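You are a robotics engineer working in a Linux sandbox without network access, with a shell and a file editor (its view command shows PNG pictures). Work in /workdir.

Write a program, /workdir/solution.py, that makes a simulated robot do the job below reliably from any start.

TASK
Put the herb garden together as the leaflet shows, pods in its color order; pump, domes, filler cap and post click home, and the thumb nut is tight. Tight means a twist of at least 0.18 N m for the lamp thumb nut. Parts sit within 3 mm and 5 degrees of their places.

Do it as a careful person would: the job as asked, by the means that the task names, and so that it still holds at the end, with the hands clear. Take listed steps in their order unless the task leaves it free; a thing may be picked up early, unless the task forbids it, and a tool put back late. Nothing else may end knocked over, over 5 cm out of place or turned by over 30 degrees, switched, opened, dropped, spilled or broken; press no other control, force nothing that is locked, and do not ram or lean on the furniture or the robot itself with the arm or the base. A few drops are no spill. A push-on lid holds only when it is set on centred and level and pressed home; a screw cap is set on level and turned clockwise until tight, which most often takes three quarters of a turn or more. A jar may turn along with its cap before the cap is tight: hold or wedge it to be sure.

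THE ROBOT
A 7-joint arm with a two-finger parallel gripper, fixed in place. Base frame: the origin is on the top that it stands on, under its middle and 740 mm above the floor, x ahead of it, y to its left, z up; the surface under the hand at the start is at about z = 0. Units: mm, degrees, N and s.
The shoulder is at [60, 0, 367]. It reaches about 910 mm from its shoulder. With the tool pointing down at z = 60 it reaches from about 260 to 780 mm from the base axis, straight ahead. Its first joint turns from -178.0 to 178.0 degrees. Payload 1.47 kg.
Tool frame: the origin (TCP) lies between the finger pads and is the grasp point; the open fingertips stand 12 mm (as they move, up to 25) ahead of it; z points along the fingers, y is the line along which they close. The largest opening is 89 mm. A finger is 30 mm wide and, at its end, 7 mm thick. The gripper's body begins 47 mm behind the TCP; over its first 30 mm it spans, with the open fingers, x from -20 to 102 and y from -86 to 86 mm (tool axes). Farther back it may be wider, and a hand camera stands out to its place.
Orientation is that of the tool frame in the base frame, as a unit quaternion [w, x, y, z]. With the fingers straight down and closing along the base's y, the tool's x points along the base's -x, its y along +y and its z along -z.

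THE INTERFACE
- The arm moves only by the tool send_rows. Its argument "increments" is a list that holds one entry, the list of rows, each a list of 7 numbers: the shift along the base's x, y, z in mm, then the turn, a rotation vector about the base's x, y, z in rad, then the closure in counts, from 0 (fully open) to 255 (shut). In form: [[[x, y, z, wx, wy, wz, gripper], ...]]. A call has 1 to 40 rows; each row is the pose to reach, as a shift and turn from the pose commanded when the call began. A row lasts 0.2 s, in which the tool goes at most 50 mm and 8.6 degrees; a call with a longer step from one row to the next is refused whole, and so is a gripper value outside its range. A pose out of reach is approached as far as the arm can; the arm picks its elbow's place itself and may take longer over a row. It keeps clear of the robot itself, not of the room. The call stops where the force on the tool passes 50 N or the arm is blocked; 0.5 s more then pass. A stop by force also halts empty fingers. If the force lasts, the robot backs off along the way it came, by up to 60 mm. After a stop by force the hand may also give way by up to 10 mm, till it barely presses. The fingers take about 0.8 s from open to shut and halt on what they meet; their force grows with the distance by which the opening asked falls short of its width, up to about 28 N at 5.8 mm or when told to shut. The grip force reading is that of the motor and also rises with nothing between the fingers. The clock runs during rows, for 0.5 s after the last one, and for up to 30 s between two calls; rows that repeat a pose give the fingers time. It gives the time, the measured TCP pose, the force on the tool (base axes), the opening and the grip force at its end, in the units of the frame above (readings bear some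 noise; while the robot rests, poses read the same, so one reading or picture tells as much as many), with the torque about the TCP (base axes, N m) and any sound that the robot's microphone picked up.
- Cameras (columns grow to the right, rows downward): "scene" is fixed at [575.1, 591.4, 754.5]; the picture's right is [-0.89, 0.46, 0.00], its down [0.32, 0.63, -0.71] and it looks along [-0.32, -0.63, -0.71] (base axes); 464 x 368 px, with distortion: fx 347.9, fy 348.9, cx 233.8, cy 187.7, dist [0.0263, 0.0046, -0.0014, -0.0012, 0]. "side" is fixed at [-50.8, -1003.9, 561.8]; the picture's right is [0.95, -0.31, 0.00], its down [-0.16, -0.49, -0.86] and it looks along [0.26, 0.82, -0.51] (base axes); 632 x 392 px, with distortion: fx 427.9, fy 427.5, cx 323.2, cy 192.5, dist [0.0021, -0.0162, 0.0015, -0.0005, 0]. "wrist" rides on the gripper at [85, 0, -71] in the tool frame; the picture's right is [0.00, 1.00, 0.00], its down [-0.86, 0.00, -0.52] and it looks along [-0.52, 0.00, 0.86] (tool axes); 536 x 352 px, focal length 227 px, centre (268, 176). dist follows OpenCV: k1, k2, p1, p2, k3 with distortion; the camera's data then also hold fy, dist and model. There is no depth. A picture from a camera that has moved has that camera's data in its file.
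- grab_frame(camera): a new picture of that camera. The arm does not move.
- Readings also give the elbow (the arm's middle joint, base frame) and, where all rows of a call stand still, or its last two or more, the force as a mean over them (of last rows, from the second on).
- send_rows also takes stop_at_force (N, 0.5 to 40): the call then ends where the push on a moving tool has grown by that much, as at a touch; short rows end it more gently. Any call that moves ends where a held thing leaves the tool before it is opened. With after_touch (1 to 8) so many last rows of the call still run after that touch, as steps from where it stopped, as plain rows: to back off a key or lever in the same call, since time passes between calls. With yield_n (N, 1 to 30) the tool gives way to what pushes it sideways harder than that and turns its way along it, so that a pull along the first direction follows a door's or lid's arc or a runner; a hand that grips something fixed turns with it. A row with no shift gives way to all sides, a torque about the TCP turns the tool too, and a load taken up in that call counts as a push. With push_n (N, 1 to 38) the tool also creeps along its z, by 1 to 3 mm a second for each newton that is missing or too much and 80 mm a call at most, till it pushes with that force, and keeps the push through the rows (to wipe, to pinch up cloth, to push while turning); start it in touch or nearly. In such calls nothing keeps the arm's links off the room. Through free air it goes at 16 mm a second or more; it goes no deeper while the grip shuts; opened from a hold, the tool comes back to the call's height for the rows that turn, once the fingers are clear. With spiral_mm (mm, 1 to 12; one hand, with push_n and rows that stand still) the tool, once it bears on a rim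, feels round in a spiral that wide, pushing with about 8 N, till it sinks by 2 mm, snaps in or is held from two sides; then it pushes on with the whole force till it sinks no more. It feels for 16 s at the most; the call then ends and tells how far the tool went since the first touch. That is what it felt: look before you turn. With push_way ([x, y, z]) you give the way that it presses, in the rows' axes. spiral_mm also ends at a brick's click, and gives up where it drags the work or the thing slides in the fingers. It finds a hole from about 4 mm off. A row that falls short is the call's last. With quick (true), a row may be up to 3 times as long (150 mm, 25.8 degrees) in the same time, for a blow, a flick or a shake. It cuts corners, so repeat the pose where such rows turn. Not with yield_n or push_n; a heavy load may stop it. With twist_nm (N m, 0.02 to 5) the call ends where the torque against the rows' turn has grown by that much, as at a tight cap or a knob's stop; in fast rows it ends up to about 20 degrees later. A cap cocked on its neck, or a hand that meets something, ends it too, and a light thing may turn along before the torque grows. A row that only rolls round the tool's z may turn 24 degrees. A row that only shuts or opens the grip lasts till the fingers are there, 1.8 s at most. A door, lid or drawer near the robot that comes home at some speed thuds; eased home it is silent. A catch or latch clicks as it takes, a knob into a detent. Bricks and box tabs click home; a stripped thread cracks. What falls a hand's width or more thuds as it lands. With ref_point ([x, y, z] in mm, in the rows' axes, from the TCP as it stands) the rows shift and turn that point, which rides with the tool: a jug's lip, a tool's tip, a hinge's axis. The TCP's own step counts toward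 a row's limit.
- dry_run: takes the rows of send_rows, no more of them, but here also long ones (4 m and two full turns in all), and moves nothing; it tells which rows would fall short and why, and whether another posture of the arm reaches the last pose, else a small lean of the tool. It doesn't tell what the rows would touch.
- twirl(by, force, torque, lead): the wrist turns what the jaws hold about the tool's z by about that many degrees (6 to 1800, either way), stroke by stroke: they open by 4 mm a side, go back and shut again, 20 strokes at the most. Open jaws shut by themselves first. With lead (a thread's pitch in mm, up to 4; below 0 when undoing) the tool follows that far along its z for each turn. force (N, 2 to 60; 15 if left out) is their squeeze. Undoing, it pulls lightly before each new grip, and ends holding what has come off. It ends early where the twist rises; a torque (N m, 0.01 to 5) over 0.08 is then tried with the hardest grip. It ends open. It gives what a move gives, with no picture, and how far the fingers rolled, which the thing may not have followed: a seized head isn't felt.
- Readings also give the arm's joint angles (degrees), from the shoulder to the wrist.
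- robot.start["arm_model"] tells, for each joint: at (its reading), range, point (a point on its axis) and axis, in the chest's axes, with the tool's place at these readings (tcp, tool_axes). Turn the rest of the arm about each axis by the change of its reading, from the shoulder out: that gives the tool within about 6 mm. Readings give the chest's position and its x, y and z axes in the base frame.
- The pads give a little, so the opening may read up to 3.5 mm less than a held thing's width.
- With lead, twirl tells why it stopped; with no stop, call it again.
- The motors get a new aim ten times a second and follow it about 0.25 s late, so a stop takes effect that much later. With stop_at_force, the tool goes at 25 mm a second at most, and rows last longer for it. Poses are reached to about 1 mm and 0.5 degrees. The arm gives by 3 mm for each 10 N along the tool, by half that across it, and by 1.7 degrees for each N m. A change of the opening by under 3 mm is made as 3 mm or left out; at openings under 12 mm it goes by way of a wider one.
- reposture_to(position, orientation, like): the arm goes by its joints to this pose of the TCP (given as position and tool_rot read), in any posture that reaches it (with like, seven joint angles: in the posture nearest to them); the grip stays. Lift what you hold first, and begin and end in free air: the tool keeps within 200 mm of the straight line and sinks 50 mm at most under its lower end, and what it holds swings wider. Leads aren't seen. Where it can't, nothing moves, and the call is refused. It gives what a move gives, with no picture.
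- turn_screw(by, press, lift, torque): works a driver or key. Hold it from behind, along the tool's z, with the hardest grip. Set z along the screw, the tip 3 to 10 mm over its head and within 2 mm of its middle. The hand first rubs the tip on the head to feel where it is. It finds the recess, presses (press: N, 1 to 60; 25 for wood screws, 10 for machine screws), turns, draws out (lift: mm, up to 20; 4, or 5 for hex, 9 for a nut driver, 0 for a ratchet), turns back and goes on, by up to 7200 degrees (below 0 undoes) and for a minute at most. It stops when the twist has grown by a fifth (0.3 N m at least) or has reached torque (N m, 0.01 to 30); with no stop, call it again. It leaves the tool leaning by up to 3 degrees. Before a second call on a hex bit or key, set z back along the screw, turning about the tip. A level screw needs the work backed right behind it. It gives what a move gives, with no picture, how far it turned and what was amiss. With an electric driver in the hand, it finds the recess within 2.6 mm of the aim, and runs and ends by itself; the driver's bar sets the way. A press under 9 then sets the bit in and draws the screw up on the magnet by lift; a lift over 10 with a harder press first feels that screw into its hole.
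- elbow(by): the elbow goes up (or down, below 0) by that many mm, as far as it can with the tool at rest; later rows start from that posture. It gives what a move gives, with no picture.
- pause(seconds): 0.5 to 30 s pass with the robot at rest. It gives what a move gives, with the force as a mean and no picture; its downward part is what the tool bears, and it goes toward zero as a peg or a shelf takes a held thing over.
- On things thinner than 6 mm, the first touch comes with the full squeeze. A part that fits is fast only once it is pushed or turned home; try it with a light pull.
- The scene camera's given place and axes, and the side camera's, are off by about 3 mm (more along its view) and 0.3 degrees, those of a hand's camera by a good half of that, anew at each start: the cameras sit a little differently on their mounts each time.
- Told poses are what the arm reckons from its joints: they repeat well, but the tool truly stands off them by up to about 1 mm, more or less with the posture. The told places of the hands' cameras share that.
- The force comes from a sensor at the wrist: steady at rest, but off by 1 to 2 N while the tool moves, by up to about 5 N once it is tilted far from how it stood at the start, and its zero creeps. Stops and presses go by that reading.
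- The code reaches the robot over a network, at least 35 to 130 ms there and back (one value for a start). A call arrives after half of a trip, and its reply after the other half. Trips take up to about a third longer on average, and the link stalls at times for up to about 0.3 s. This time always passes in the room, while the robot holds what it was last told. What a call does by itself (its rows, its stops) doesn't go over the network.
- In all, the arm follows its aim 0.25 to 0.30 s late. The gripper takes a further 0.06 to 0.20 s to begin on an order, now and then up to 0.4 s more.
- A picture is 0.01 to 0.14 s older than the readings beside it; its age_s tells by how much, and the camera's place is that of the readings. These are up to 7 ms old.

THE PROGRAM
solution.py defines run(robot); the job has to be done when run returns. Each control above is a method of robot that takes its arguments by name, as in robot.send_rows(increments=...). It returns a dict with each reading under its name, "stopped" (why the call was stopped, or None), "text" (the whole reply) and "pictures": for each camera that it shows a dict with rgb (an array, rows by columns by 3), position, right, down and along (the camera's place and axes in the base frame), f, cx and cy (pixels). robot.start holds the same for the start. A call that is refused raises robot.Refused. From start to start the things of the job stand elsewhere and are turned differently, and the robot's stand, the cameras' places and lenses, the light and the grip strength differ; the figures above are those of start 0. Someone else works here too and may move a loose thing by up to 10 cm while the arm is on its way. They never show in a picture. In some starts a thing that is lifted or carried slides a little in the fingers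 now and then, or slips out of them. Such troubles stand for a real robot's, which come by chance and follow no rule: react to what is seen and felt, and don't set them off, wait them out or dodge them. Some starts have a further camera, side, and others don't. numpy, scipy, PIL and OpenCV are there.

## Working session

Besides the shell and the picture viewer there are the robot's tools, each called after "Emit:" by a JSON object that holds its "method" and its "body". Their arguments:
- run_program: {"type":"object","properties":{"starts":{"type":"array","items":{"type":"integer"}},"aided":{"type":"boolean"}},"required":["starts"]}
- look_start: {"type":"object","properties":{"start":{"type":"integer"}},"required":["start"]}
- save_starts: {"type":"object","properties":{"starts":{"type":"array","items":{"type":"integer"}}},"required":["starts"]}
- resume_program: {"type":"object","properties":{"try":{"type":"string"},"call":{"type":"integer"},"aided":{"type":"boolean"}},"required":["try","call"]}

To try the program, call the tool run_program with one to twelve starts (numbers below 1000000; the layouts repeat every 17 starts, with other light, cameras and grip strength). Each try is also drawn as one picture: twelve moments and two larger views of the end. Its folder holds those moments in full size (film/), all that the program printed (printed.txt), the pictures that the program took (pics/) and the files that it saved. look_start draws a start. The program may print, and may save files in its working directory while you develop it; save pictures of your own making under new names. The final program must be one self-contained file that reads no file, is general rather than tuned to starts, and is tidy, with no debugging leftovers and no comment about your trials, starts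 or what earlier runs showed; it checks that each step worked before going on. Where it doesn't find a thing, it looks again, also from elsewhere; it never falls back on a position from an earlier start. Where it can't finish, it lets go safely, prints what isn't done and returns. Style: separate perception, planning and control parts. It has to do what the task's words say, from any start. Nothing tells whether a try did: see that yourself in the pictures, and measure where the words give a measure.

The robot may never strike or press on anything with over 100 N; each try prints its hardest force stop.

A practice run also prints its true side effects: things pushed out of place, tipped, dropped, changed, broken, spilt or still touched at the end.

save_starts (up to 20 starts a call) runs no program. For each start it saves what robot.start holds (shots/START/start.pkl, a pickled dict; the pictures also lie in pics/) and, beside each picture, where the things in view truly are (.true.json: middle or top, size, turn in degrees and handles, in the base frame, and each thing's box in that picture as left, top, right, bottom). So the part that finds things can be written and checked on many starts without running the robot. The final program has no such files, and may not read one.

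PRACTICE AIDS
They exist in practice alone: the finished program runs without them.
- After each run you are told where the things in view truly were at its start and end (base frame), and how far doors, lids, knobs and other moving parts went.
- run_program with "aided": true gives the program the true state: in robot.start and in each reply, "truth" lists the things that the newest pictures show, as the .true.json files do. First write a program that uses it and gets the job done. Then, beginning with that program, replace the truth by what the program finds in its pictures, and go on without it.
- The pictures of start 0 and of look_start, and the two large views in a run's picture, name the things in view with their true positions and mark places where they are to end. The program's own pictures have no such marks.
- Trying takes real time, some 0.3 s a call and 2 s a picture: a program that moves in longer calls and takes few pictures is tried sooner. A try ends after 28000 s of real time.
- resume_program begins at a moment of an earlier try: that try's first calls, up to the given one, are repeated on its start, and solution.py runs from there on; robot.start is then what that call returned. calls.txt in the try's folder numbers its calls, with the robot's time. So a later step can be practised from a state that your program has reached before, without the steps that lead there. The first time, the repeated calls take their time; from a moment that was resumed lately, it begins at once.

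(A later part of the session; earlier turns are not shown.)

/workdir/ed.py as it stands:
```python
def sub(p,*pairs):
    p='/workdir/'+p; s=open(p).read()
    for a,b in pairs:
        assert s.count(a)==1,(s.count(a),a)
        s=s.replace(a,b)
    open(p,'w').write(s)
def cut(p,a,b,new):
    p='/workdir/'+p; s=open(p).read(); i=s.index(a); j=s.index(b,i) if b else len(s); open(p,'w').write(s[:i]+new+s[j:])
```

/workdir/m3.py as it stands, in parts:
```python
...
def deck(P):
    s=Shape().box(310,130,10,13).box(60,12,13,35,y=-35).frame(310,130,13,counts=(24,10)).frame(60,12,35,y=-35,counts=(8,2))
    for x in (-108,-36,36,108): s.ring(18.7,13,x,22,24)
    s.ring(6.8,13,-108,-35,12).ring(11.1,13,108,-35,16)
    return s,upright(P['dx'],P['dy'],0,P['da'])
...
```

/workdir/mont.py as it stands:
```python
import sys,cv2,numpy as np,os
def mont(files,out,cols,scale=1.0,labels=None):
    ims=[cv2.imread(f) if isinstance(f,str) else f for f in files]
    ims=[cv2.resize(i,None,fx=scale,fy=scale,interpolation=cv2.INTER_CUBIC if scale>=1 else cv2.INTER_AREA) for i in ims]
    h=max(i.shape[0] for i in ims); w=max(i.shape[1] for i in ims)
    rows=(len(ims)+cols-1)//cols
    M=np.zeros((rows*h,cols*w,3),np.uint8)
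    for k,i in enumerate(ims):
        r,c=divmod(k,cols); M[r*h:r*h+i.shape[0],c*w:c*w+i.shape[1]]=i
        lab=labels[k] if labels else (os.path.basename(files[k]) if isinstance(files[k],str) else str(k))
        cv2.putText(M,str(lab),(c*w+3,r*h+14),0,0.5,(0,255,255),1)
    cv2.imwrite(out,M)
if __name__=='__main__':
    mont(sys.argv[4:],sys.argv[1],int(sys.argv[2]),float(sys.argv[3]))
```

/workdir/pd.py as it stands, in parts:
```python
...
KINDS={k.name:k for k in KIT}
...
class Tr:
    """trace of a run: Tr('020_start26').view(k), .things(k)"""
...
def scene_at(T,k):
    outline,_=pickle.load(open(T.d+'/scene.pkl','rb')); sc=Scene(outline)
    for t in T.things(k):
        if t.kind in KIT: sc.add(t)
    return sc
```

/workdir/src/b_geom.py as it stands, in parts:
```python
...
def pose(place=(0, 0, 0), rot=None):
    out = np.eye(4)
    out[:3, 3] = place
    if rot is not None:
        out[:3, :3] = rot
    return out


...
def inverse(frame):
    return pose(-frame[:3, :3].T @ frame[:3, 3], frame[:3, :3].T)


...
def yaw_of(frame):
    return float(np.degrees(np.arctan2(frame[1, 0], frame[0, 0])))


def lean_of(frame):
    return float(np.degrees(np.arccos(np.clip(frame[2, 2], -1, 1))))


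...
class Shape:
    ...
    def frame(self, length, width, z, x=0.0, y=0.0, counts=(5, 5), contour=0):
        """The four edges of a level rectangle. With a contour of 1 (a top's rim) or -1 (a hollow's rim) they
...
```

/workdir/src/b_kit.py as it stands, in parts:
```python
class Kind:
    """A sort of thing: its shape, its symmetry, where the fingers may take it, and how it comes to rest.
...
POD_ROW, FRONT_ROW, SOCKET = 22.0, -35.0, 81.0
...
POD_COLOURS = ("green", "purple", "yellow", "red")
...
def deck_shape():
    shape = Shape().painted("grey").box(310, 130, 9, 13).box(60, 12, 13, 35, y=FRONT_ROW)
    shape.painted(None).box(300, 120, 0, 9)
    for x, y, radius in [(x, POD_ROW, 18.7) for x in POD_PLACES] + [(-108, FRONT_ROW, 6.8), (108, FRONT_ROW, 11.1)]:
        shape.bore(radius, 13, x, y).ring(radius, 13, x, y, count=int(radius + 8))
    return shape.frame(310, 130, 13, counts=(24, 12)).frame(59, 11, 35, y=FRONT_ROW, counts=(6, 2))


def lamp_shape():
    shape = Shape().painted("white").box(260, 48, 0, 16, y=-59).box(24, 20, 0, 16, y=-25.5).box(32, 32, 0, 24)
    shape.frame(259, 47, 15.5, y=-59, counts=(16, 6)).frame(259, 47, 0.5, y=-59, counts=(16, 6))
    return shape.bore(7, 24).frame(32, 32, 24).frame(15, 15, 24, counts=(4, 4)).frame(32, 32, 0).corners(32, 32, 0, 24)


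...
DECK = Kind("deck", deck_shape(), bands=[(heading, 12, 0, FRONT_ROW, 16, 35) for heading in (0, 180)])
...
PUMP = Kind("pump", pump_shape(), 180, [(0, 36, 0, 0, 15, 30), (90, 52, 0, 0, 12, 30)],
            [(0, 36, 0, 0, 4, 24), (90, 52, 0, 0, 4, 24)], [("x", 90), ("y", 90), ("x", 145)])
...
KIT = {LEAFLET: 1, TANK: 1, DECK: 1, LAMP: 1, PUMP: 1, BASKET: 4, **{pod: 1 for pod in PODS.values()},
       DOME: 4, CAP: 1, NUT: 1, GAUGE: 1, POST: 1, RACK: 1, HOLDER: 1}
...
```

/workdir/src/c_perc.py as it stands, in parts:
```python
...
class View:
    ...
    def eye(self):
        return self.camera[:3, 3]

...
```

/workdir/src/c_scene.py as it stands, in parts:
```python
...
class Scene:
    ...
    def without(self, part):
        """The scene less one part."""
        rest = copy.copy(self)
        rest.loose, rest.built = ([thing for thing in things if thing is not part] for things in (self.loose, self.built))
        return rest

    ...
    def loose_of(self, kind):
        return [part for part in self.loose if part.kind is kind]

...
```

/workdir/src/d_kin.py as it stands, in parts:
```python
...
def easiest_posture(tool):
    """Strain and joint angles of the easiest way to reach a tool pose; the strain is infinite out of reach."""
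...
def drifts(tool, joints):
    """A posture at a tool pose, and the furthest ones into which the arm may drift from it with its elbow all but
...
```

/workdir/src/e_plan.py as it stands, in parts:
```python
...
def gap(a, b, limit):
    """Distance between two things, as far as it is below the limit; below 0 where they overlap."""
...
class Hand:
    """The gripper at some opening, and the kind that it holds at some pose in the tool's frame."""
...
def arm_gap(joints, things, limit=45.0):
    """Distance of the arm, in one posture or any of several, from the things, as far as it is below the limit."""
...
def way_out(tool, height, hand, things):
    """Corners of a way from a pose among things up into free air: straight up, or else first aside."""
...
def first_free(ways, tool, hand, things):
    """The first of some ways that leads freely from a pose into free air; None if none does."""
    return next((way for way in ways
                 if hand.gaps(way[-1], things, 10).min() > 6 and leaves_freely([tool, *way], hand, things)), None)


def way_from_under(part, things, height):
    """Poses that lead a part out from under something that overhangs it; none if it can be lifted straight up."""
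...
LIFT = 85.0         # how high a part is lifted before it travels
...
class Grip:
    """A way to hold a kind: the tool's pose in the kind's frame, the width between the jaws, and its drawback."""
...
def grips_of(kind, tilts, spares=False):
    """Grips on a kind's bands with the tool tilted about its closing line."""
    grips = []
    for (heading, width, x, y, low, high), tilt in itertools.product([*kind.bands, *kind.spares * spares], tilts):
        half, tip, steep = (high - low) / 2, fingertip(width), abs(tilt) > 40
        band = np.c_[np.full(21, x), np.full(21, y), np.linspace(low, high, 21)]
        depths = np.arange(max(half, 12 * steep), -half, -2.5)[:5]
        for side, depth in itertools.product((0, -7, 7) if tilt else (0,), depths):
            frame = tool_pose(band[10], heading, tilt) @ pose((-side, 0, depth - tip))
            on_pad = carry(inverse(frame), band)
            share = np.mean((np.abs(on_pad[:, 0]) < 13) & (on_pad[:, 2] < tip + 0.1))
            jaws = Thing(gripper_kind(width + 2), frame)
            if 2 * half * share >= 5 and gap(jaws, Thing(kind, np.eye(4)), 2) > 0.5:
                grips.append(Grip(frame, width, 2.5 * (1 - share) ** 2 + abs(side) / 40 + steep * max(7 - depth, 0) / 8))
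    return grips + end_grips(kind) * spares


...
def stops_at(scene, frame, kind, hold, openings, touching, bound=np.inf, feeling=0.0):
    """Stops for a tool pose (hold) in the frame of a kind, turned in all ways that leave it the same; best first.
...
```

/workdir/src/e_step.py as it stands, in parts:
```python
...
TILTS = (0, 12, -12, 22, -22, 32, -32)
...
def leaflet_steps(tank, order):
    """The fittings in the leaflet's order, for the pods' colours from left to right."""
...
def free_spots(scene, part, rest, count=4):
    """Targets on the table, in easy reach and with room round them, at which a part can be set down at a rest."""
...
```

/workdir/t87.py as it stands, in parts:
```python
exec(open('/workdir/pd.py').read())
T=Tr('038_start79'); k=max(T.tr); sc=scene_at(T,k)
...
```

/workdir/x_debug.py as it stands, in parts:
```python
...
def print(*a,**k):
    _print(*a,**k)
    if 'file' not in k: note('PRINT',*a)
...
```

View /workdir/v/s.png

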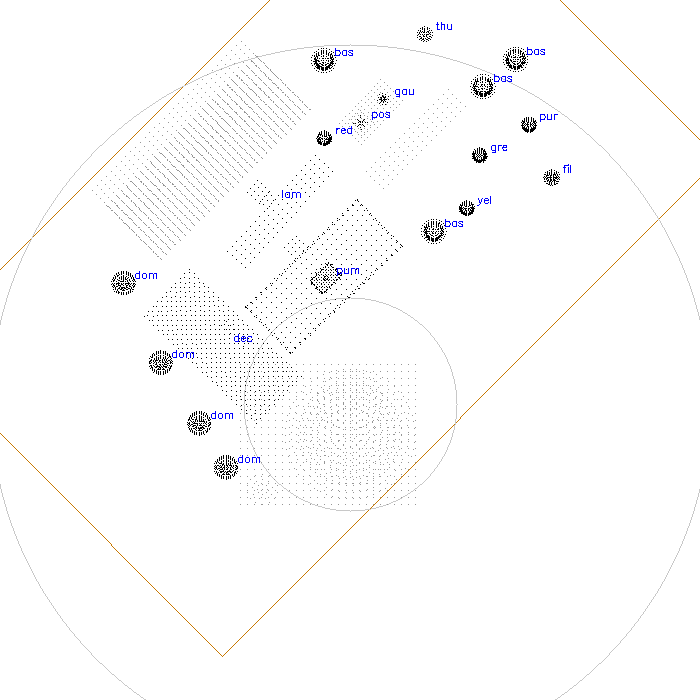

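```bash
cd /workdir && ls runs/038_start79 | head -20; ls -d runs/*start11 runs/*start28 runs/*start45 runs/*start62 runs/*start79 2>/dev/null; grep -n "LEAFLET_PROP\|WALL\|STAND" src/*.py | head -30
```

```text
calls.txt
film
film.png
log.txt
pics
printed.txt
scene.pkl
seek.pkl
solution.py
trace.pkl
runs/008_start28
runs/029_start45
runs/030_start45
runs/034_start62
runs/038_start79
src/b_kit.py:217:LEAFLET_PROP = Kind("leaflet's prop", Shape().box(LEAFLET_SIZE[0], 45, 0, 266, y=97).box(LEAFLET_SIZE[0], 75, 0, 130, y=38))
src/b_kit.py:218:WALL = Kind("wall", Shape().box(4000, 200, -100, 1500, y=100))
src/b_kit.py:220:STAND = Kind("stand", stand_shape())
src/c_scene.py:35:        self.top, self.stand = Thing(TABLE, np.eye(4)), Thing(STAND, np.eye(4))
src/c_scene.py:38:        wall = Thing(WALL, upright(*(middle + 5 * normal), 0, np.degrees(np.arctan2(normal[0], -normal[1]))))
src/c_scene.py:49:        return [thing for thing in self.things if thing.kind not in (TABLE, WALL)]
src/c_scene.py:75:            self.fixtures.append(Thing(LEAFLET_PROP, thing.pose @ inverse(LEAFLET.stance)))
src/g_job.py:55:        arm, things = self.arm, [*(self.scene.things if self.scene else [Thing(STAND, np.eye(4))]), level]
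```

```bash
cd /workdir && cat >> t87.py <<'EOF'
print('----')
for g in grips_of(DECK,TILTS)[::3]:
    tool=deck.pose@g.frame
    e,j=easiest_posture(tool)
    if not np.isfinite(e): continue
    gaps=Hand(g.wide).gaps(tool,s2.things,16)[0]
    ag=[(t.kind.name,round(float(arm_gap(drifts(tool,j),[t])),1)) for t in s2.things if arm_gap(drifts(tool,j),[t])<20]
    print(round(180-lean_of(g.frame)),round(yaw_of(g.frame)),round(e,1),j.round(),[(t.kind.name,round(float(x),1)) for t,x in zip(s2.things,gaps) if x<8],ag)
EOF
OMP_NUM_THREADS=1 timeout 500 python3 t87.py | sed -n '/----/,$p'; grep -n -A16 "def stand_shape" src/b_kit.py; grep -n -i "deck" runs/034_start62/log.txt | head -20; diff backup/src_035/d_kin.py src/d_kin.py
```

```text
----
0 180 0.4 [  18.   21.   24.  159.  -75.    9. -111.] [('stand', 0.9), ('tank', -3.0)] []
0 180 0.4 [  18.   18.   24.  160.  -68.    8. -117.] [('tank', -3.0)] []
12 180 2.4 [ -15.   30.   53.  160. -120.   24.  -75.] [('stand', -3.0), ('tank', -3.0)] []
12 180 3.0 [ -25.   39.   59.  163. -120.   33.  -81.] [('stand', -3.0), ('tank', -3.0)] []
12 180 2.4 [ -17.   29.   55.  162. -120.   24.  -75.] [('stand', -3.0), ('tank', -3.0)] []
12 180 2.1 [  -7.   26.   46.  159. -120.   19.  -72.] [('stand', -3.0), ('tank', -3.0)] []
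12 180 0.4 [  12.   23.   36.  155.  -36.   23. -144.] [('tank', -3.0)] []
12 180 0.5 [   7.   22.   41.  155.  -36.   25. -144.] [('tank', -3.0)] []
12 180 0.4 [   9.   22.   38.  156.  -36.   23. -144.] [('tank', -3.0)] []
12 180 0.4 [  12.   24.   36.  154.  -36.   23. -144.] [('tank', -2.7)] []
12 180 0.5 [   8.   23.   40.  154.  -36.   25. -144.] [('tank', -2.7)] []
22 180 0.7 [   9.   29.   41.  146.  -29.   38. -150.] [('tank', -2.7)] []
22 180 0.7 [   9.   28.   40.  148.  -28.   37. -150.] [('tank', -2.7)] []
22 180 0.7 [   6.   28.   43.  148.  -28.   38. -150.] [('tank', -2.7)] []
32 180 0.9 [  16.   34.   35.  137.  -21.   50. -156.] [('tank', -1.2)] []
32 180 0.9 [  15.   33.   36.  138.  -20.   49. -156.] [('tank', -2.4)] []
32 180 0.9 [  17.   35.   35.  135.  -21.   51. -156.] [('tank', 6.1)] []
0 0 0.4 [ 96.  18. -21. 160.  69.   7. -39.] [('tank', -3.0)] []
12 0 0.0 [ 55.  17.   2. 157.   5.  18.   6.] [('tank', -3.0)] []
12 0 0.0 [ 56.  15.   2. 157.   6.  20.   6.] [('tank', -3.0)] []
12 0 0.0 [ 55.  17.   2. 156.   5.  20.   6.] [('tank', -2.7)] []
12 0 0.0 [ 56.  16.   2. 158.   6.  18.   6.] [('tank', -3.0)] []
12 0 0.0 [ 56.  14.   2. 158.   6.  19.   6.] [('tank', -3.0)] []
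12 0 2.3 [ -15.   29.   53.  161. -119.   23.  105.] [('tank', -3.0)] []
12 0 2.2 [ -12.   30.   50.  159. -119.   22.  105.] [('tank', -3.0)] []
12 0 2.0 [  -6.   24.   46.  159. -119.   17.  108.] [('tank', -3.0)] []
12 0 2.6 [ -22.   33.   58.  162. -119.   28.  102.] [('stand', 6.1), ('tank', -3.0)] []
22 0 0.0 [ 52.  21.   4. 147.   4.  34.   6.] [('tank', -2.7)] []
22 0 0.0 [ 52.  21.   4. 146.   4.  34.   6.] [('tank', -1.2)] []
22 0 0.0 [ 52.  20.   4. 149.   4.  33.   6.] [('tank', -2.7)] []
32 0 0.0 [ 56.  27.  -1. 137.   7.  48.   3.] [('tank', 0.1)] []
32 0 0.0 [ 56.  26.  -0. 139.   7.  47.   3.] [('tank', -2.4)] []
160:def stand_shape():
161-    """The robot's own plate, foot, column and pole."""
162-    shape = Shape().box(280, 350, 58, 100, y=45).cone(130, 0, 130, 22).cone(100, 22, 100, 58)
163-    return shape.cone(66, 100, 66, 430, x=60).cone(30, 100, 30, 1200, *POLE)
164-
165-
166-def fingertip(opening):
167-    """How far the fingertips stand ahead of the TCP."""
168-    return float(np.sqrt(55 ** 2 - (opening / 2 - 9) ** 2) - 30)
169-
170-
171-@functools.lru_cache(maxsize=None)
172-def gripper_kind(opening):
173-    """The gripper and its camera in the tool's frame, for an opening in whole mm."""
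174-    shape, tip, inner = Shape(), fingertip(opening), opening / 2
175-    knuckle = max(inner + 42, 62)
176-    for s in (-1, 1):
26:[ 169 1345] plan deck ('2.5 tilt 22 at', [176.0, 258.0], '', 'lean 0')
28:[ 181 1358]   sight pic 22 deck m0.90 s0.55 n139 d [ 0.2 -1.3] -0.3
30:[ 191 1367] PRINT deck: the fingers met something on their way to the part
31:[ 196 1372]  look_for deck [176.5 256.3  17.5]
33:[ 211 1397]    cand pic 25 3 views deck m0.81 s0.70 [178. 258.  18.] lean 0
34:[ 211 1397]    cand pic 25 3 views deck m0.48 s0.53 [177. 258.  20.] lean 3
35:[ 211 1397]    cand pic 25 3 views deck m0.02 s0.58 [452. 202. 191.] lean 62
36:[ 229 1424]    cand pic 28 6 views deck m0.87 s0.67 [178. 258.  18.] lean 0
37:[ 229 1424]    cand pic 28 6 views deck m0.85 s0.60 [178. 258.  17.] lean 0
39:[ 229 1428] plan deck ('3.6 tilt 0 at', [178.0, 258.0], '', 'lean 0')
40:[ 245 1441]   sight pic 29 deck m0.91 s0.45 n145 d [-1.4 -0.6] -0.1
42:[ 256 1452] PRINT deck: the fingers met something on their way to the part
43:[ 262 1459]  look_for deck [176.5 257.1  17.5]
45:[ 277 1487]    cand pic 32 3 views deck m0.82 s0.72 [178. 258.  18.] lean 0
46:[ 277 1487]    cand pic 32 3 views deck m0.81 s0.28 [184. 264.  18.] lean 0
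47:[ 277 1487]    cand pic 32 3 views deck m0.46 s0.43 [227. 310.  18.] lean 0
48:[ 295 1512]    cand pic 35 6 views deck m0.87 s0.68 [178. 258.  18.] lean 0
49:[ 295 1512]    cand pic 35 6 views deck m0.86 s0.60 [178. 258.  17.] lean 0
51:[ 295 1516] plan deck ('3.9 tilt 12 at', [178.0, 258.0], '', 'lean 0')
53:[ 321 1539]   sight pic 36 deck m0.81 s0.45 n111 d [-2.4  0.6] 0.7
105a106,116
> def nearest_posture(tool, joints):
>     """The way to reach a tool pose that differs least from a posture."""
>     others = postures(tool)[0]
>     return others[np.linalg.norm(others - joints, axis=1).argmin()]
> 
> 
> def cramped(tool):
>     """Whether the wrist may come so near to the shoulder that the arm stalls, and then catches up with a jerk."""
>     return postures(tool)[0][:, 3].max(initial=0) > JOINT_HIGH[3]
> 
> 
107c118
<     """Middles and radii of balls that cover the arm from the elbow to the gripper."""
---
>     """Middles and radii of balls that cover the arm from the elbow to the gripper. The forearm bows out to one side."""
109c120,121
<     middles = np.vstack([carry(fore, [(0, 0, 0), (77, 0, 110), (77, 0, 190), (77, 0, 270)]),
---
>     bow = np.outer((0, 0, 25, 55, 55), wrist[:3, 1])
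>     middles = np.vstack([carry(fore, [(0, 0, 0), (77, 0, 110), (77, 0, 190), (77, 0, 270), (77, 0, FOREARM)]) + bow,
111c123
<     return middles, np.array([60, 48, 48, 48, 54, 50, 44])
---
>     return middles, np.array([60, 48, 46, 44, 48, 52, 50, 44])
```

```bash
cd /workdir && sed -n 20,90p runs/034_start62/log.txt | cut -c1-220; sed -n 1,233p src/b_kit.py
```

```text
[ 148 1317]   sight pic 21 pump m0.98 s0.55 n58 d [-1.4 -0.2] -1.2
[ 148 1317]  press pump
[ 162 1332]   feel False off [ 0.8 -0.3  6.8] z67.8 F[ 0. -0.  1.] w14.0 : the force on the
[ 166 1338]    reply snap None w 13.6 
[ 167 1340]   bear 40.0 k8.8 moved [-0.7 -0.5 -1.1] [[0,0,3],[-4,-2,24],[0,0,5],[1,0,1]]
[ 169 1342]   top 0.7 True
[ 169 1345] plan deck ('2.5 tilt 22 at', [176.0, 258.0], '', 'lean 0')
[ 179 1355]   swing off [-16.  -0.  16.  -0.  -0.   0.   0.]
[ 181 1358]   sight pic 22 deck m0.90 s0.55 n139 d [ 0.2 -1.3] -0.3
[ 191 1367]   feel False off [0.1 0.3 3.5] z52.6 F[0. 1. 0.] w28.0 : the force on the
[ 191 1367] PRINT deck: the fingers met something on their way to the part
[ 196 1372]  look_for deck [176.5 256.3  17.5]
[ 211 1390]   garden pic 25 True s0.71 n291 tank [0.9 0.8] -0.2 base [0.9 0.8]
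[ 211 1397]    cand pic 25 3 views deck m0.81 s0.70 [178. 258.  18.] lean 0
[ 211 1397]    cand pic 25 3 views deck m0.48 s0.53 [177. 258.  20.] lean 3
[ 211 1397]    cand pic 25 3 views deck m0.02 s0.58 [452. 202. 191.] lean 62
[ 229 1424]    cand pic 28 6 views deck m0.87 s0.67 [178. 258.  18.] lean 0
[ 229 1424]    cand pic 28 6 views deck m0.85 s0.60 [178. 258.  17.] lean 0
[ 229 1424]  looked; lack []
[ 229 1428] plan deck ('3.6 tilt 0 at', [178.0, 258.0], '', 'lean 0')
[ 245 1441]   sight pic 29 deck m0.91 s0.45 n145 d [-1.4 -0.6] -0.1
[ 256 1452]   feel False off [-0.  -0.3  6.3] z52.2 F[-0. -0.  1.] w27.6 : the force on the
[ 256 1452] PRINT deck: the fingers met something on their way to the part
[ 262 1459]  look_for deck [176.5 257.1  17.5]
[ 277 1479]   garden pic 32 True s0.73 n285 tank [-0.1  0.1] -0.0 base [-0.1  0.1]
[ 277 1487]    cand pic 32 3 views deck m0.82 s0.72 [178. 258.  18.] lean 0
[ 277 1487]    cand pic 32 3 views deck m0.81 s0.28 [184. 264.  18.] lean 0
[ 277 1487]    cand pic 32 3 views deck m0.46 s0.43 [227. 310.  18.] lean 0
[ 295 1512]    cand pic 35 6 views deck m0.87 s0.68 [178. 258.  18.] lean 0
[ 295 1512]    cand pic 35 6 views deck m0.86 s0.60 [178. 258.  17.] lean 0
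[ 295 1512]  looked; lack []
[ 295 1516] plan deck ('3.9 tilt 12 at', [178.0, 258.0], '', 'lean 0')
[ 312 1531]   swing off [-7. -0.  7.  0. -0. -0.  0.]
[ 321 1539]   sight pic 36 deck m0.81 s0.45 n111 d [-2.4  0.6] 0.7
[ 331 1548]   feel False off [-0.3  0.2  4.5] z52.4 F[ 0.  0. -0.] w28.4 : the force on the
[ 331 1548] PRINT deck: the fingers met something on their way to the part
[ 336 1553]  look_for deck [175.6 258.5  17.5]
[ 354 1573]   garden pic 39 True s0.73 n283 tank [ 0.3 -0.2] 0.0 base [ 0.3 -0.2]
[ 354 1584]    cand pic 39 3 views deck m0.81 s0.71 [178. 258.  18.] lean 0
[ 354 1584]    cand pic 39 3 views deck m0.45 s0.42 [227. 310.  18.] lean 0
[ 354 1584]    cand pic 39 3 views deck m0.45 s0.42 [227. 310.  18.] lean 0
[ 374 1607]    cand pic 42 6 views deck m0.85 s0.59 [177. 258.  17.] lean 0
[ 374 1607]    cand pic 42 6 views deck m0.83 s0.24 [184. 264.  17.] lean 0
[ 374 1607]  looked; lack []
[ 374 1613] plan deck ('5.3 tilt 22 at', [177.0, 258.0], '', 'lean 0')
[ 391 1627]   sight pic 43 deck m0.87 s0.55 n141 d [-1.3 -1.8] -0.4
[ 401 1635]   feel False off [0.5 0.7 7. ] z53.7 F[-0.  0.  2.] w28.0 : the force on the
[ 401 1635] PRINT deck: the fingers met something on their way to the part
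[ 406 1640]  look_for deck [176.1 256.2  17.5]
[ 421 1656]   garden pic 46 True s0.74 n290 tank [-0.2  0.1] 0.0 base [-0.2  0.1]
[ 421 1667]    cand pic 46 3 views deck m0.82 s0.70 [178. 258.  18.] lean 0
[ 421 1667]    cand pic 46 3 views deck m0.80 s0.27 [184. 264.  18.] lean 0
[ 421 1667]    cand pic 46 3 views deck m0.46 s0.42 [227. 310.  18.] lean 0
[ 442 1692]    cand pic 49 6 views deck m0.87 s0.67 [178. 258.  18.] lean 0
[ 442 1692]    cand pic 49 6 views deck m0.85 s0.58 [178. 258.  17.] lean 0
[ 442 1692]  looked; lack []
[ 442 1700] plan deck ('5.6 tilt 32 at', [178.0, 258.0], '', 'lean 0')
[ 465 1719]   sight pic 50 deck m0.76 s0.52 n99 d [-1.9  0.7] 0.5
[ 474 1725]   feel True off [-0.6  0.3  0.8] z45.7 F[ 0.  0. -0.] w27.6 
[ 477 1729]   grasp z44.8 F[1. 0. 0.] w12.0 
[ 494 1753]   slide [-0.8  0.2  0.5] [ 1.1 -0.1  0.1] s0.68 n95
[ 494 1753]   garden pic 52 True s0.46 n37 tank [-0.2  0.1] 0.0 base [-0.2  0.1]
[ 501 1760]   feel True off [-0.7  0.5 -0. ] z137.4 F[ 0.  0. -2.] w12.0 
[ 507 1770]   feel False off [ 0.7 -0.1  9.6] z131.0 F[ 0.  0. -1.] w12.4 : the force on the
[ 510 1774]   feel True off [0.  0.5 0.2] z137.6 F[ 0.  0. -2.] w12.0 
[ 515 1782]   feel False off [-0.2  0.7 11.2] z132.6 F[ 0. -0. -1.] w12.0 : the force on the
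[ 518 1787]   feel True off [ 0.2  0.6 -0.5] z136.9 F[ 0. -0. -2.] w12.0 
[ 524 1796]   feel False off [0.3 0.3 9.8] z131.2 F[0. 0. 0.] w12.0 : the force on the
[ 527 1800]   feel True off [-0.5  0.3  0.3] z137.7 F[ 0. -0. -2.] w12.0 
[ 534 1809]   feel False off [ 0.4 -0.7  2.9] z124.3 F[ 0. -1. -1.] w12.0 : the force on the
[ 538 1814]   garden pic 53 True s0.58 n185 tank [ 0.  -0.6] -0.0 base [ 0.  -0.6]


class Kind:
    """A sort of thing: its shape, its symmetry, where the fingers may take it, and how it comes to rest.

    period   turn about its z after which it looks the same (0 if it is round)
    bands    (heading, width, x, y, lowest, highest): the jaws close to that width across that
             heading, on the line x, y between those heights
    spares   further bands, which do for moving it about but not for fitting it
    topples  (axis, degrees) by which it may lie turned after a fall
    stance   its pose when it stands as the kit is laid out
    """

    def __init__(self, name, shape, period=360, bands=(), spares=(), topples=(), stance=np.eye(4)):
        self.name, self.shape, self.period = name, shape, period
        self.bands, self.spares, self.topples, self.stance = bands, spares, topples, stance
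        self.low, self.high = shape.bounds()
        self.middle = (self.low + self.high) / 2
        self.radius = float(np.linalg.norm(self.high - self.low)) / 2

    def rests(self):
        """Its poses at rest over the table: the stance, then the toppled ones."""
        toppled = [pose(rot=turn(axis, degrees)) for axis, degrees in self.topples]
        return [self.stance, *(raised(frame, -carry(frame, self.shape.skin(3)[0])[:, 2].min()) for frame in toppled)]

    def skin(self):
        return self.shape.skin(np.clip(self.radius / 8, 5, 14))[0]

    def spins(self):
        """The turns about its z that leave it the same."""
        return [upright(0, 0, 0, yaw) for yaw in np.arange(0, 360, self.period or 15)]


class Thing:
    """A thing of some kind at some pose."""

    def __init__(self, kind, frame):
        self.kind, self.pose = kind, frame

    @property
    def middle(self):
        return carry(self.pose, self.kind.middle)

    @property
    def stands(self):
        return self.pose[2, 2] > 0.9

    @property
    def rest(self):
        """The number of its kind's rest that is nearest to how it lies."""
        return int(np.argmax([max((rest @ spin)[2, :3] @ self.pose[2, :3] for spin in self.kind.spins)
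                              for rest in self.kind.rests]))

    def distance(self, points):
        return self.kind.shape.distance(carry(inverse(self.pose), points))

    def hides(self, points, eye, grow=-0.3):
        back = inverse(self.pose)
        return self.kind.shape.hides(carry(back, points), carry(back, eye), grow)


POD_PLACES = (-108.0, -36.0, 36.0, 108.0)
POD_ROW, FRONT_ROW, SOCKET = 22.0, -35.0, 81.0
POLE = np.array([-110.0, 175.0])
POD_COLOURS = ("green", "purple", "yellow", "red")


def tank_shape():
    shape = Shape().painted("white").box(307, 126, 0, 11).box(32, 32, 0, 86, y=SOCKET).bore(10, 86, y=SOCKET)
    for s in (-1, 1):
        shape.box(309, 4, 3, 87.3, y=s * 63).box(4, 129, 3, 87.3, x=s * 153)
    shape.painted(None).box(124, 1, 23, 57, y=-65)
    for s in (-1, 1):
        for length, width, x, y, counts in ((39, 2.8, 0, s * 20.1 - 5, (5, 0)), (2.8, 23.4, s * 28, -5, (0, 4))):
            shape.box(length, width, 11, 15.9, x, y).frame(length, width, 15.9, x, y, counts, contour=1)
            shape.frame(length, width, 11, x, y, counts, contour=-1)
        shape.line((s * 59.7, -65.3, 25.7), (s * 59.7, -65.3, 54.4), 5)
        shape.line((-60, -65.3, 40 + s * 14.4), (60, -65.3, 40 + s * 14.4), 10)
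    shape.frame(310.2, 130.2, 87.3, counts=(24, 12), contour=1).frame(302, 122.1, 87.3, counts=(24, 12), contour=-1)
    shape.frame(306, 125.6, 0, counts=(12, 0), contour=-1).corners(32, 32, 0, 86, y=SOCKET)
    return shape.frame(32, 32, 86, y=SOCKET, contour=1).frame(20.6, 20.6, 86, y=SOCKET)


def deck_shape():
    shape = Shape().painted("grey").box(310, 130, 9, 13).box(60, 12, 13, 35, y=FRONT_ROW)
    shape.painted(None).box(300, 120, 0, 9)
    for x, y, radius in [(x, POD_ROW, 18.7) for x in POD_PLACES] + [(-108, FRONT_ROW, 6.8), (108, FRONT_ROW, 11.1)]:
        shape.bore(radius, 13, x, y).ring(radius, 13, x, y, count=int(radius + 8))
    return shape.frame(310, 130, 13, counts=(24, 12)).frame(59, 11, 35, y=FRONT_ROW, counts=(6, 2))


def lamp_shape():
    shape = Shape().painted("white").box(260, 48, 0, 16, y=-59).box(24, 20, 0, 16, y=-25.5).box(32, 32, 0, 24)
    shape.frame(259, 47, 15.5, y=-59, counts=(16, 6)).frame(259, 47, 0.5, y=-59, counts=(16, 6))
    return shape.bore(7, 24).frame(32, 32, 24).frame(15, 15, 24, counts=(4, 4)).frame(32, 32, 0).corners(32, 32, 0, 24)


def pump_shape():
    shape = Shape().painted("dark").box(52, 36, 1.2, 29).box(49, 33, 0, 30)
    shape.frame(51.2, 35.4, 29.4, counts=(10, 8)).frame(51.2, 35.4, 0.8, counts=(10, 8)).corners(51, 35, 0, 29)
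    return shape.painted("teal").cone(4.3, 30, 4.3, 40, limb=2).ring(4.2, 40, count=12)


def basket_shape():
    shape = Shape().painted("black").cone(14, 0, 18, 42, limb=8).cone(24.5, 42, 24.5, 45).cone(20, 45, 20, 57, limb=3)
    return shape.ring(14, 0).ring(24.5, 42, count=40).ring(24.5, 45, count=40).ring(19.4, 57.3).ring(16.8, 57.5)


def pod_shape(colour):
    shape = Shape().painted("brown").cone(11, 0, 14, 50, limb=10).ring(10.8, 0)
    return shape.painted(colour).cone(15, 50, 15, 64, limb=4).ring(15, 50).ring(15, 64)


def dome_shape():
    shape = Shape().painted("sky").cone(23.5, 0, 23.5, 25.5, limb=8).cone(23.5, 25.5, 20, 33.5).cone(20, 33.5, 12, 36.9)
    return shape.fillet(23.5, 37, 11.5).ring(23.6, 0, count=48).ring(23.6, 4.2, count=48)


def cap_shape():
    shape = Shape().painted("blue").cone(10.5, 0, 10.5, 8.6, limb=2).cone(16, 8.6, 16, 21.8, limb=4)
    return shape.cone(16, 21.8, 14.2, 24).ring(10.5, 0, count=20).ring(16, 8.6).ring(16, 21.8).ring(14.2, 24)


def gauge_shape():
    shape = Shape().cone(4, 0, 7, 8).cone(11.1, 60.5, 11.1, 63).painted("white").cone(7, 8, 7, 60.5, limb=10)
    shape.ring(7, 8, count=20).ring(11.1, 61, count=24).ring(11.1, 63, count=16).ring(6.3, 98.5, count=20)
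    for z in (72, 81, 90):
        shape.ring(6.3, z, count=10)
    return shape.painted("orange").cone(6.3, 63, 6.3, 98.5, limb=6)


def nut_shape():
    shape = Shape().painted("grey").cone(15, 0, 15, 18.7, limb=4).cone(15, 18.7, 12.1, 22)
    return shape.ring(15, 0).ring(15, 18.7).ring(12.1, 22).ring(4.6, 0, count=16)


def post_shape():
    shape = Shape().painted("metal").box(20, 20, 0, 166.5).box(14, 14, 167.5, 190.4)
    shape.painted("sky").box(20, 20, 166.5, 167.5).box(14, 14, 190.4, 191.4).cone(3.8, 191.4, 3.8, 203.5, limb=2)
    shape.corners(19.5, 19.5, 0, 167.5, count=12).frame(19.5, 19.5, 167.5).frame(19.5, 19.5, 0, counts=(10, 10))
    return shape.corners(13.5, 13.5, 167.5, 191.6).frame(13.5, 13.5, 191.6, counts=(4, 4)).ring(3, 204, count=12)


def holder_shape():
    shape = Shape().box(120, 60, 0, 38, x=30).box(36, 36, 38, 62)
    shape.frame(120, 60, 38, x=30, counts=(12, 8)).frame(120, 60, 0, x=30, counts=(12, 8))
    return shape.corners(120, 60, 0, 38, x=30).frame(36, 36, 62).corners(36, 36, 38, 62, count=3)


def rack_shape():
    shape = Shape().box(232, 48, 0, 30)
    for x in RACK_PLACES:
        shape.ring(13, 30, x, count=20).bore(13, 30, x)
    return shape.frame(232, 48, 30, counts=(16, 5)).frame(232, 48, 0, counts=(16, 5))


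def stand_shape():
    """The robot's own plate, foot, column and pole."""
    shape = Shape().box(280, 350, 58, 100, y=45).cone(130, 0, 130, 22).cone(100, 22, 100, 58)
    return shape.cone(66, 100, 66, 430, x=60).cone(30, 100, 30, 1200, *POLE)


def fingertip(opening):
    """How far the fingertips stand ahead of the TCP."""
    return float(np.sqrt(55 ** 2 - (opening / 2 - 9) ** 2) - 30)


@functools.lru_cache(maxsize=None)
def gripper_kind(opening):
    """The gripper and its camera in the tool's frame, for an opening in whole mm."""
    shape, tip, inner = Shape(), fingertip(opening), opening / 2
    knuckle = max(inner + 42, 62)
    for s in (-1, 1):
        shape.box(30, 7.5, tip - 16, tip, y=s * (inner + 3.75)).box(30, 10, tip - 40, tip - 16, y=s * (inner + 5))
        shape.box(24, 22, tip - 62, tip - 38, y=s * (inner + 13)).box(20, 36, -66, tip - 55, y=s * (inner + 24))
    shape.box(18, 2 * knuckle, -80, -52).box(48, 104, -77, -47, x=3).box(74, 104, -150, -77)
    shape.box(24, 40, -125, -80, x=-46).box(50, 40, -112, -84, x=55)
    return Kind("gripper", shape.box(36, 42, -105, -60, x=94))


def open_fingers_shape():
    """The edges of the fully open fingers that stand out against the background, in the tool's frame."""
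    shape = Shape().box(74, 104, -150, -77)
    for s in (-1, 1):
        shape.line((-14, s * 44.2, -22), (-14, s * 44.2, 6)).line((-11, s * 44.45, 11), (9, s * 44.45, 11))
        shape.line((14, s * 53.65, -26), (14, s * 53.65, -8)).line((14, s * 47.3, 12), (14, s * 51, 12), 5)
    return shape


RACK_PLACES = (-88.5, -29.5, 29.5, 88.5)
RACK_FLOOR = 5.0
LEAFLET_SIZE = (422.0, 302.0)

TANK = Kind("tank", tank_shape())
DECK = Kind("deck", deck_shape(), bands=[(heading, 12, 0, FRONT_ROW, 16, 35) for heading in (0, 180)])
LAMP = Kind("lamp", lamp_shape(), bands=[(heading, 32, 0, 0, 4, 24) for heading in (90, 270)])
PUMP = Kind("pump", pump_shape(), 180, [(0, 36, 0, 0, 15, 30), (90, 52, 0, 0, 12, 30)],
            [(0, 36, 0, 0, 4, 24), (90, 52, 0, 0, 4, 24)], [("x", 90), ("y", 90), ("x", 145)])
BASKET = Kind("basket", basket_shape(), 0, [(0, 40, 0, 0, 46.5, 57)], [(0, 34, 0, 0, 12, 30)], [("y", 79), ("y", 180)])
PODS = {colour: Kind(colour + " pod", pod_shape(colour), 0, [(0, 30, 0, 0, 54.5, 64)], [(0, 27, 0, 0, 20, 40)],
                     [("y", 85.4), ("y", 180)]) for colour in POD_COLOURS}
DOME = Kind("dome", dome_shape(), 0, [(0, 47, 0, 0, 6, 24)], [], [("y", 90), ("y", 180)])
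CAP = Kind("filler cap", cap_shape(), 0, [(0, 32, 0, 0, 10.5, 22)], [(0, 32, 0, 0, 8.8, 15)],
           [("y", 90), ("y", 57.4), ("y", 180)])
NUT = Kind("thumb nut", nut_shape(), 0, [(0, 30, 0, 0, 4, 18)], [(0, 30, 0, 0, 1, 10), (0, 30, 0, 0, 11, 19)],
           [("y", 90), ("y", 180)])
GAUGE = Kind("gauge", gauge_shape(), 0, [(0, 15, 0, 0, 74, 98)], [], [("y", 85.5)], upright(0, 0, 8))
POST = Kind("post", post_shape(), 90, [(0, 20, 0, 0, 144, 167)], [(0, 20, 0, 0, 95, 120)], [("y", 90)], upright(0, 0, 42))
HOLDER = Kind("holder", holder_shape())
RACK = Kind("rack", rack_shape(), 180)
RACK_HOLE = Kind("hole", Shape().painted("hole").cone(13, 29.5, 13, 30).ring(13, 30), 0)
LEAFLET = Kind("leaflet", Shape().painted("print").box(*LEAFLET_SIZE, -3, 0).frame(*LEAFLET_SIZE, 0, counts=(30, 24)),
               stance=pose((0, 0, 134.5), turn("x", 60)))
LEAFLET_PROP = Kind("leaflet's prop", Shape().box(LEAFLET_SIZE[0], 45, 0, 266, y=97).box(LEAFLET_SIZE[0], 75, 0, 130, y=38))
WALL = Kind("wall", Shape().box(4000, 200, -100, 1500, y=100))
OPEN_FINGERS = Kind("fingers", open_fingers_shape())
STAND = Kind("stand", stand_shape())
TABLE = Kind("table", Shape().box(4000, 4000, -100, 0))

# How many there are of each kind.
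KIT = {LEAFLET: 1, TANK: 1, DECK: 1, LAMP: 1, PUMP: 1, BASKET: 4, **{pod: 1 for pod in PODS.values()},
       DOME: 4, CAP: 1, NUT: 1, GAUGE: 1, POST: 1, RACK: 1, HOLDER: 1}
LARGE, SMALL = (LEAFLET, TANK, DECK, LAMP), (PUMP, BASKET, *PODS.values(), DOME, CAP, NUT)
IN_HOLDER = {POST: POST.stance, GAUGE: upright(65, 0) @ GAUGE.stance}

# The heights of the flat tops on which a part may rest.
FLOORS = {TABLE: (0.0,), TANK: (11.0, 87.3), DECK: (13.0,), LAMP: (16.0,), RACK: (RACK_FLOOR, 30.0), HOLDER: (38.0,)}

# Where the leaflet's fifth panel draws the pods' caps, on the sheet.
LEAFLET_PODS = np.array([(-169.0, 5.0, 0), (-155.3, 0.3, 0), (-141.6, -4.4, 0), (-127.9, -9.1, 0)])
```

```bash
cd /workdir && cat > t88.py <<'EOF'
exec(open('/workdir/pd.py').read())
T=Tr('038_start79'); k=max(T.tr); sc=scene_at(T,k)
steps=leaflet_steps(sc.built[0],POD_COLOURS)
p=sc.loose_of(PUMP)[0]; sc.loose.remove(p); sc.built.append(p); steps[0].part=p
st=steps[1]; deck=sc.loose_of(DECK)[0]; s2=sc.without(deck)
esc=way_from_under(deck,s2.things,LIFT+45)
touching = [thing for thing in s2.things if gap(deck, thing, 4) < 3]
def rep(grips):
  for g in grips:
    tool=deck.pose@g.frame
    stops=stops_at(s2,deck.pose,DECK,g.frame,(g.wide,g.width),touching)
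    r=[]
    for s in stops:
        load=Hand(g.width,DECK,inverse(g.frame))
        wo=first_free([[f@s.spin@g.frame for f in esc]],s.tool,load,s2.things) if esc else way_out(s.tool,LIFT,load,s2.things)
        wi=way_out(s.tool,65,Hand(g.wide),[*s2.things,deck])
        r.append((round(s.strain,1),bool(wo),bool(wi)))
    if r: print(round(180-lean_of(g.frame)),round(yaw_of(g.frame)),g.frame[:3,3].round(),g.width,round(g.drawback,1),r)
rep(grips_of(DECK,TILTS))
print('spots',[(s.pose[:2,3].round().tolist(),round(yaw_of(s.pose))) for s in free_spots(sc,deck,np.eye(4))][:12])
DECK.spares=[(h,60,0,FRONT_ROW,16,35) for h in (90,270)]+[(h,12,x,FRONT_ROW,16,35) for h in (0,180) for x in (-18,18)]
print('--- spares'); 
rep([g for g in grips_of(DECK,TILTS,True)][len(grips_of(DECK,TILTS)):][::2])
EOF
OMP_NUM_THREADS=1 timeout 560 python3 t88.py | head -70
```

```text
32 180 [ 19. -35.  43.] 12 0.9 [(np.float64(2.9), False, True)]
32 0 [ 19. -35.  43.] 12 0.9 [(np.float64(2.0), False, True)]
spots [([-15.0, 495.0], 46), ([-15.0, 495.0], -149), ([-15.0, 495.0], -134), ([-15.0, 495.0], 31), ([60.0, 555.0], 46), ([60.0, 555.0], 61), ([60.0, 555.0], -149), ([60.0, 555.0], -134), ([60.0, 555.0], -119), ([60.0, 555.0], 31), ([-105.0, 435.0], 46), ([-105.0, 435.0], -134)]
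--- spares
12 90 [ -0. -37.  37.] 60 0.0 [(np.float64(2.3), False, True)]
12 90 [ -0. -38.  41.] 60 0.2 [(np.float64(2.1), False, True)]
12 90 [ -0. -39.  46.] 60 0.7 [(np.float64(1.9), True, True)]
12 90 [ -0. -45.  38.] 60 0.2 [(np.float64(2.0), False, True)]
12 90 [ -0. -46.  42.] 60 0.5 [(np.float64(1.8), False, True)]
22 90 [  0. -34.  41.] 60 0.2 [(np.float64(3.4), False, True)]
22 90 [ -0. -36.  46.] 60 0.5 [(np.float64(2.4), False, True)]
12 180 [ 29. -35.  42.] 12 0.2 [(np.float64(2.4), True, True)]
12 180 [ 30. -35.  46.] 12 0.5 [(np.float64(2.1), True, True)]
22 180 [ 26. -35.  44.] 12 0.1 [(np.float64(2.2), True, True)]
22 180 [ 28. -35.  49.] 12 0.7 [(np.float64(1.9), True, True)]
22 180 [ 33. -35.  44.] 12 0.5 [(np.float64(1.5), True, True)]
32 180 [ 29. -35.  43.] 12 0.1 [(np.float64(1.8), True, True)]
32 180 [ 31. -35.  47.] 12 0.7 [(np.float64(1.7), True, True)]
32 180 [ 23. -35.  47.] 12 0.3 [(np.float64(2.2), True, True)]
32 180 [ 26. -35.  51.] 12 0.9 [(np.float64(1.9), True, True)]
12 0 [ 29. -35.  42.] 12 0.2 [(np.float64(1.9), True, True)]
12 0 [ 30. -35.  46.] 12 0.5 [(np.float64(1.7), True, True)]
22 0 [ 26. -35.  44.] 12 0.1 [(np.float64(1.5), True, True)]
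22 0 [ 28. -35.  49.] 12 0.7 [(np.float64(1.1), True, True)]
22 0 [ 34. -35.  46.] 12 0.9 [(np.float64(0.5), True, True)]
32 0 [ 29. -35.  43.] 12 0.1 [(np.float64(0.8), True, True)]
32 0 [ 31. -35.  47.] 12 0.7 [(np.float64(0.8), True, True)]
32 0 [ 22. -35.  44.] 12 0.2 [(np.float64(1.5), True, True)]
32 0 [ 24. -35.  49.] 12 0.5 [(np.float64(1.1), True, True)]
```

```bash
cd /workdir && cp -r src backup/src_038 && python3 - <<'EOF'
from ed import sub
sub('src/b_kit.py',
('''DECK = Kind("deck", deck_shape(), bands=[(heading, 12, 0, FRONT_ROW, 16, 35) for heading in (0, 180)])
LAMP = Kind("lamp", lamp_shape(), bands=[(heading, 32, 0, 0, 4, 24) for heading in (90, 270)])
''','''DECK = Kind("deck", deck_shape(), 360, [(heading, 12, x, FRONT_ROW, 16, 35) for heading in (0, 180) for x in (0, -16, 16)],
            [(heading, 60, 0, FRONT_ROW, 16, 35) for heading in (90, 270)])
LAMP = Kind("lamp", lamp_shape(), 360, [(heading, 32, 0, 0, 4, 24) for heading in (90, 270)],
            [(heading, 48, 0, -59, 3, 16) for heading in (0, 180)])
'''))
sub('src/e_plan.py',
('''                grips.append(Grip(frame, width, 2.5 * (1 - share) ** 2 + abs(side) / 40 + steep * max(7 - depth, 0) / 8))
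''','''                off_centre = abs(side) / 40 + abs(x) / 16
                grips.append(Grip(frame, width, 2.5 * (1 - share) ** 2 + off_centre + steep * max(7 - depth, 0) / 8))
'''))
EOF
cat > t89.py <<'EOF'
exec(open('/workdir/pd.py').read())
import re,shutil
for L in range(17):
    best=None
    for d in sorted(glob.glob('runs/*_start*'))[::-1]:
        if int(d.split('start')[1])%17!=L or not os.path.exists(d+'/scene.pkl'): continue
        o,th=pickle.load(open(d+'/scene.pkl','rb'))
        th=[(n,p) for n,p in th if n in KINDS]
        if len(th)==sum(KIT.values()): best=d; pickle.dump((o,th),open(f'sc/{L}.pkl','wb')); break
    print(L,best,len(th))
EOF
cp -r sc backup/sc_old; OMP_NUM_THREADS=1 timeout 200 python3 t89.py
```

```text
0 runs/038_start85 23
1 runs/038_start69 23
2 runs/038_start70 23
3 runs/038_start71 23
4 runs/038_start89 23
5 runs/034_start56 23
6 runs/034_start57 23
7 runs/038_start92 23
8 runs/034_start59 23
9 runs/037_start77 23
10 runs/037_start61 23
11 runs/038_start79 23
12 runs/037_start63 23
13 runs/035_start64 23
14 runs/035_start65 23
15 runs/037_start66 23
16 runs/038_start84 23
```

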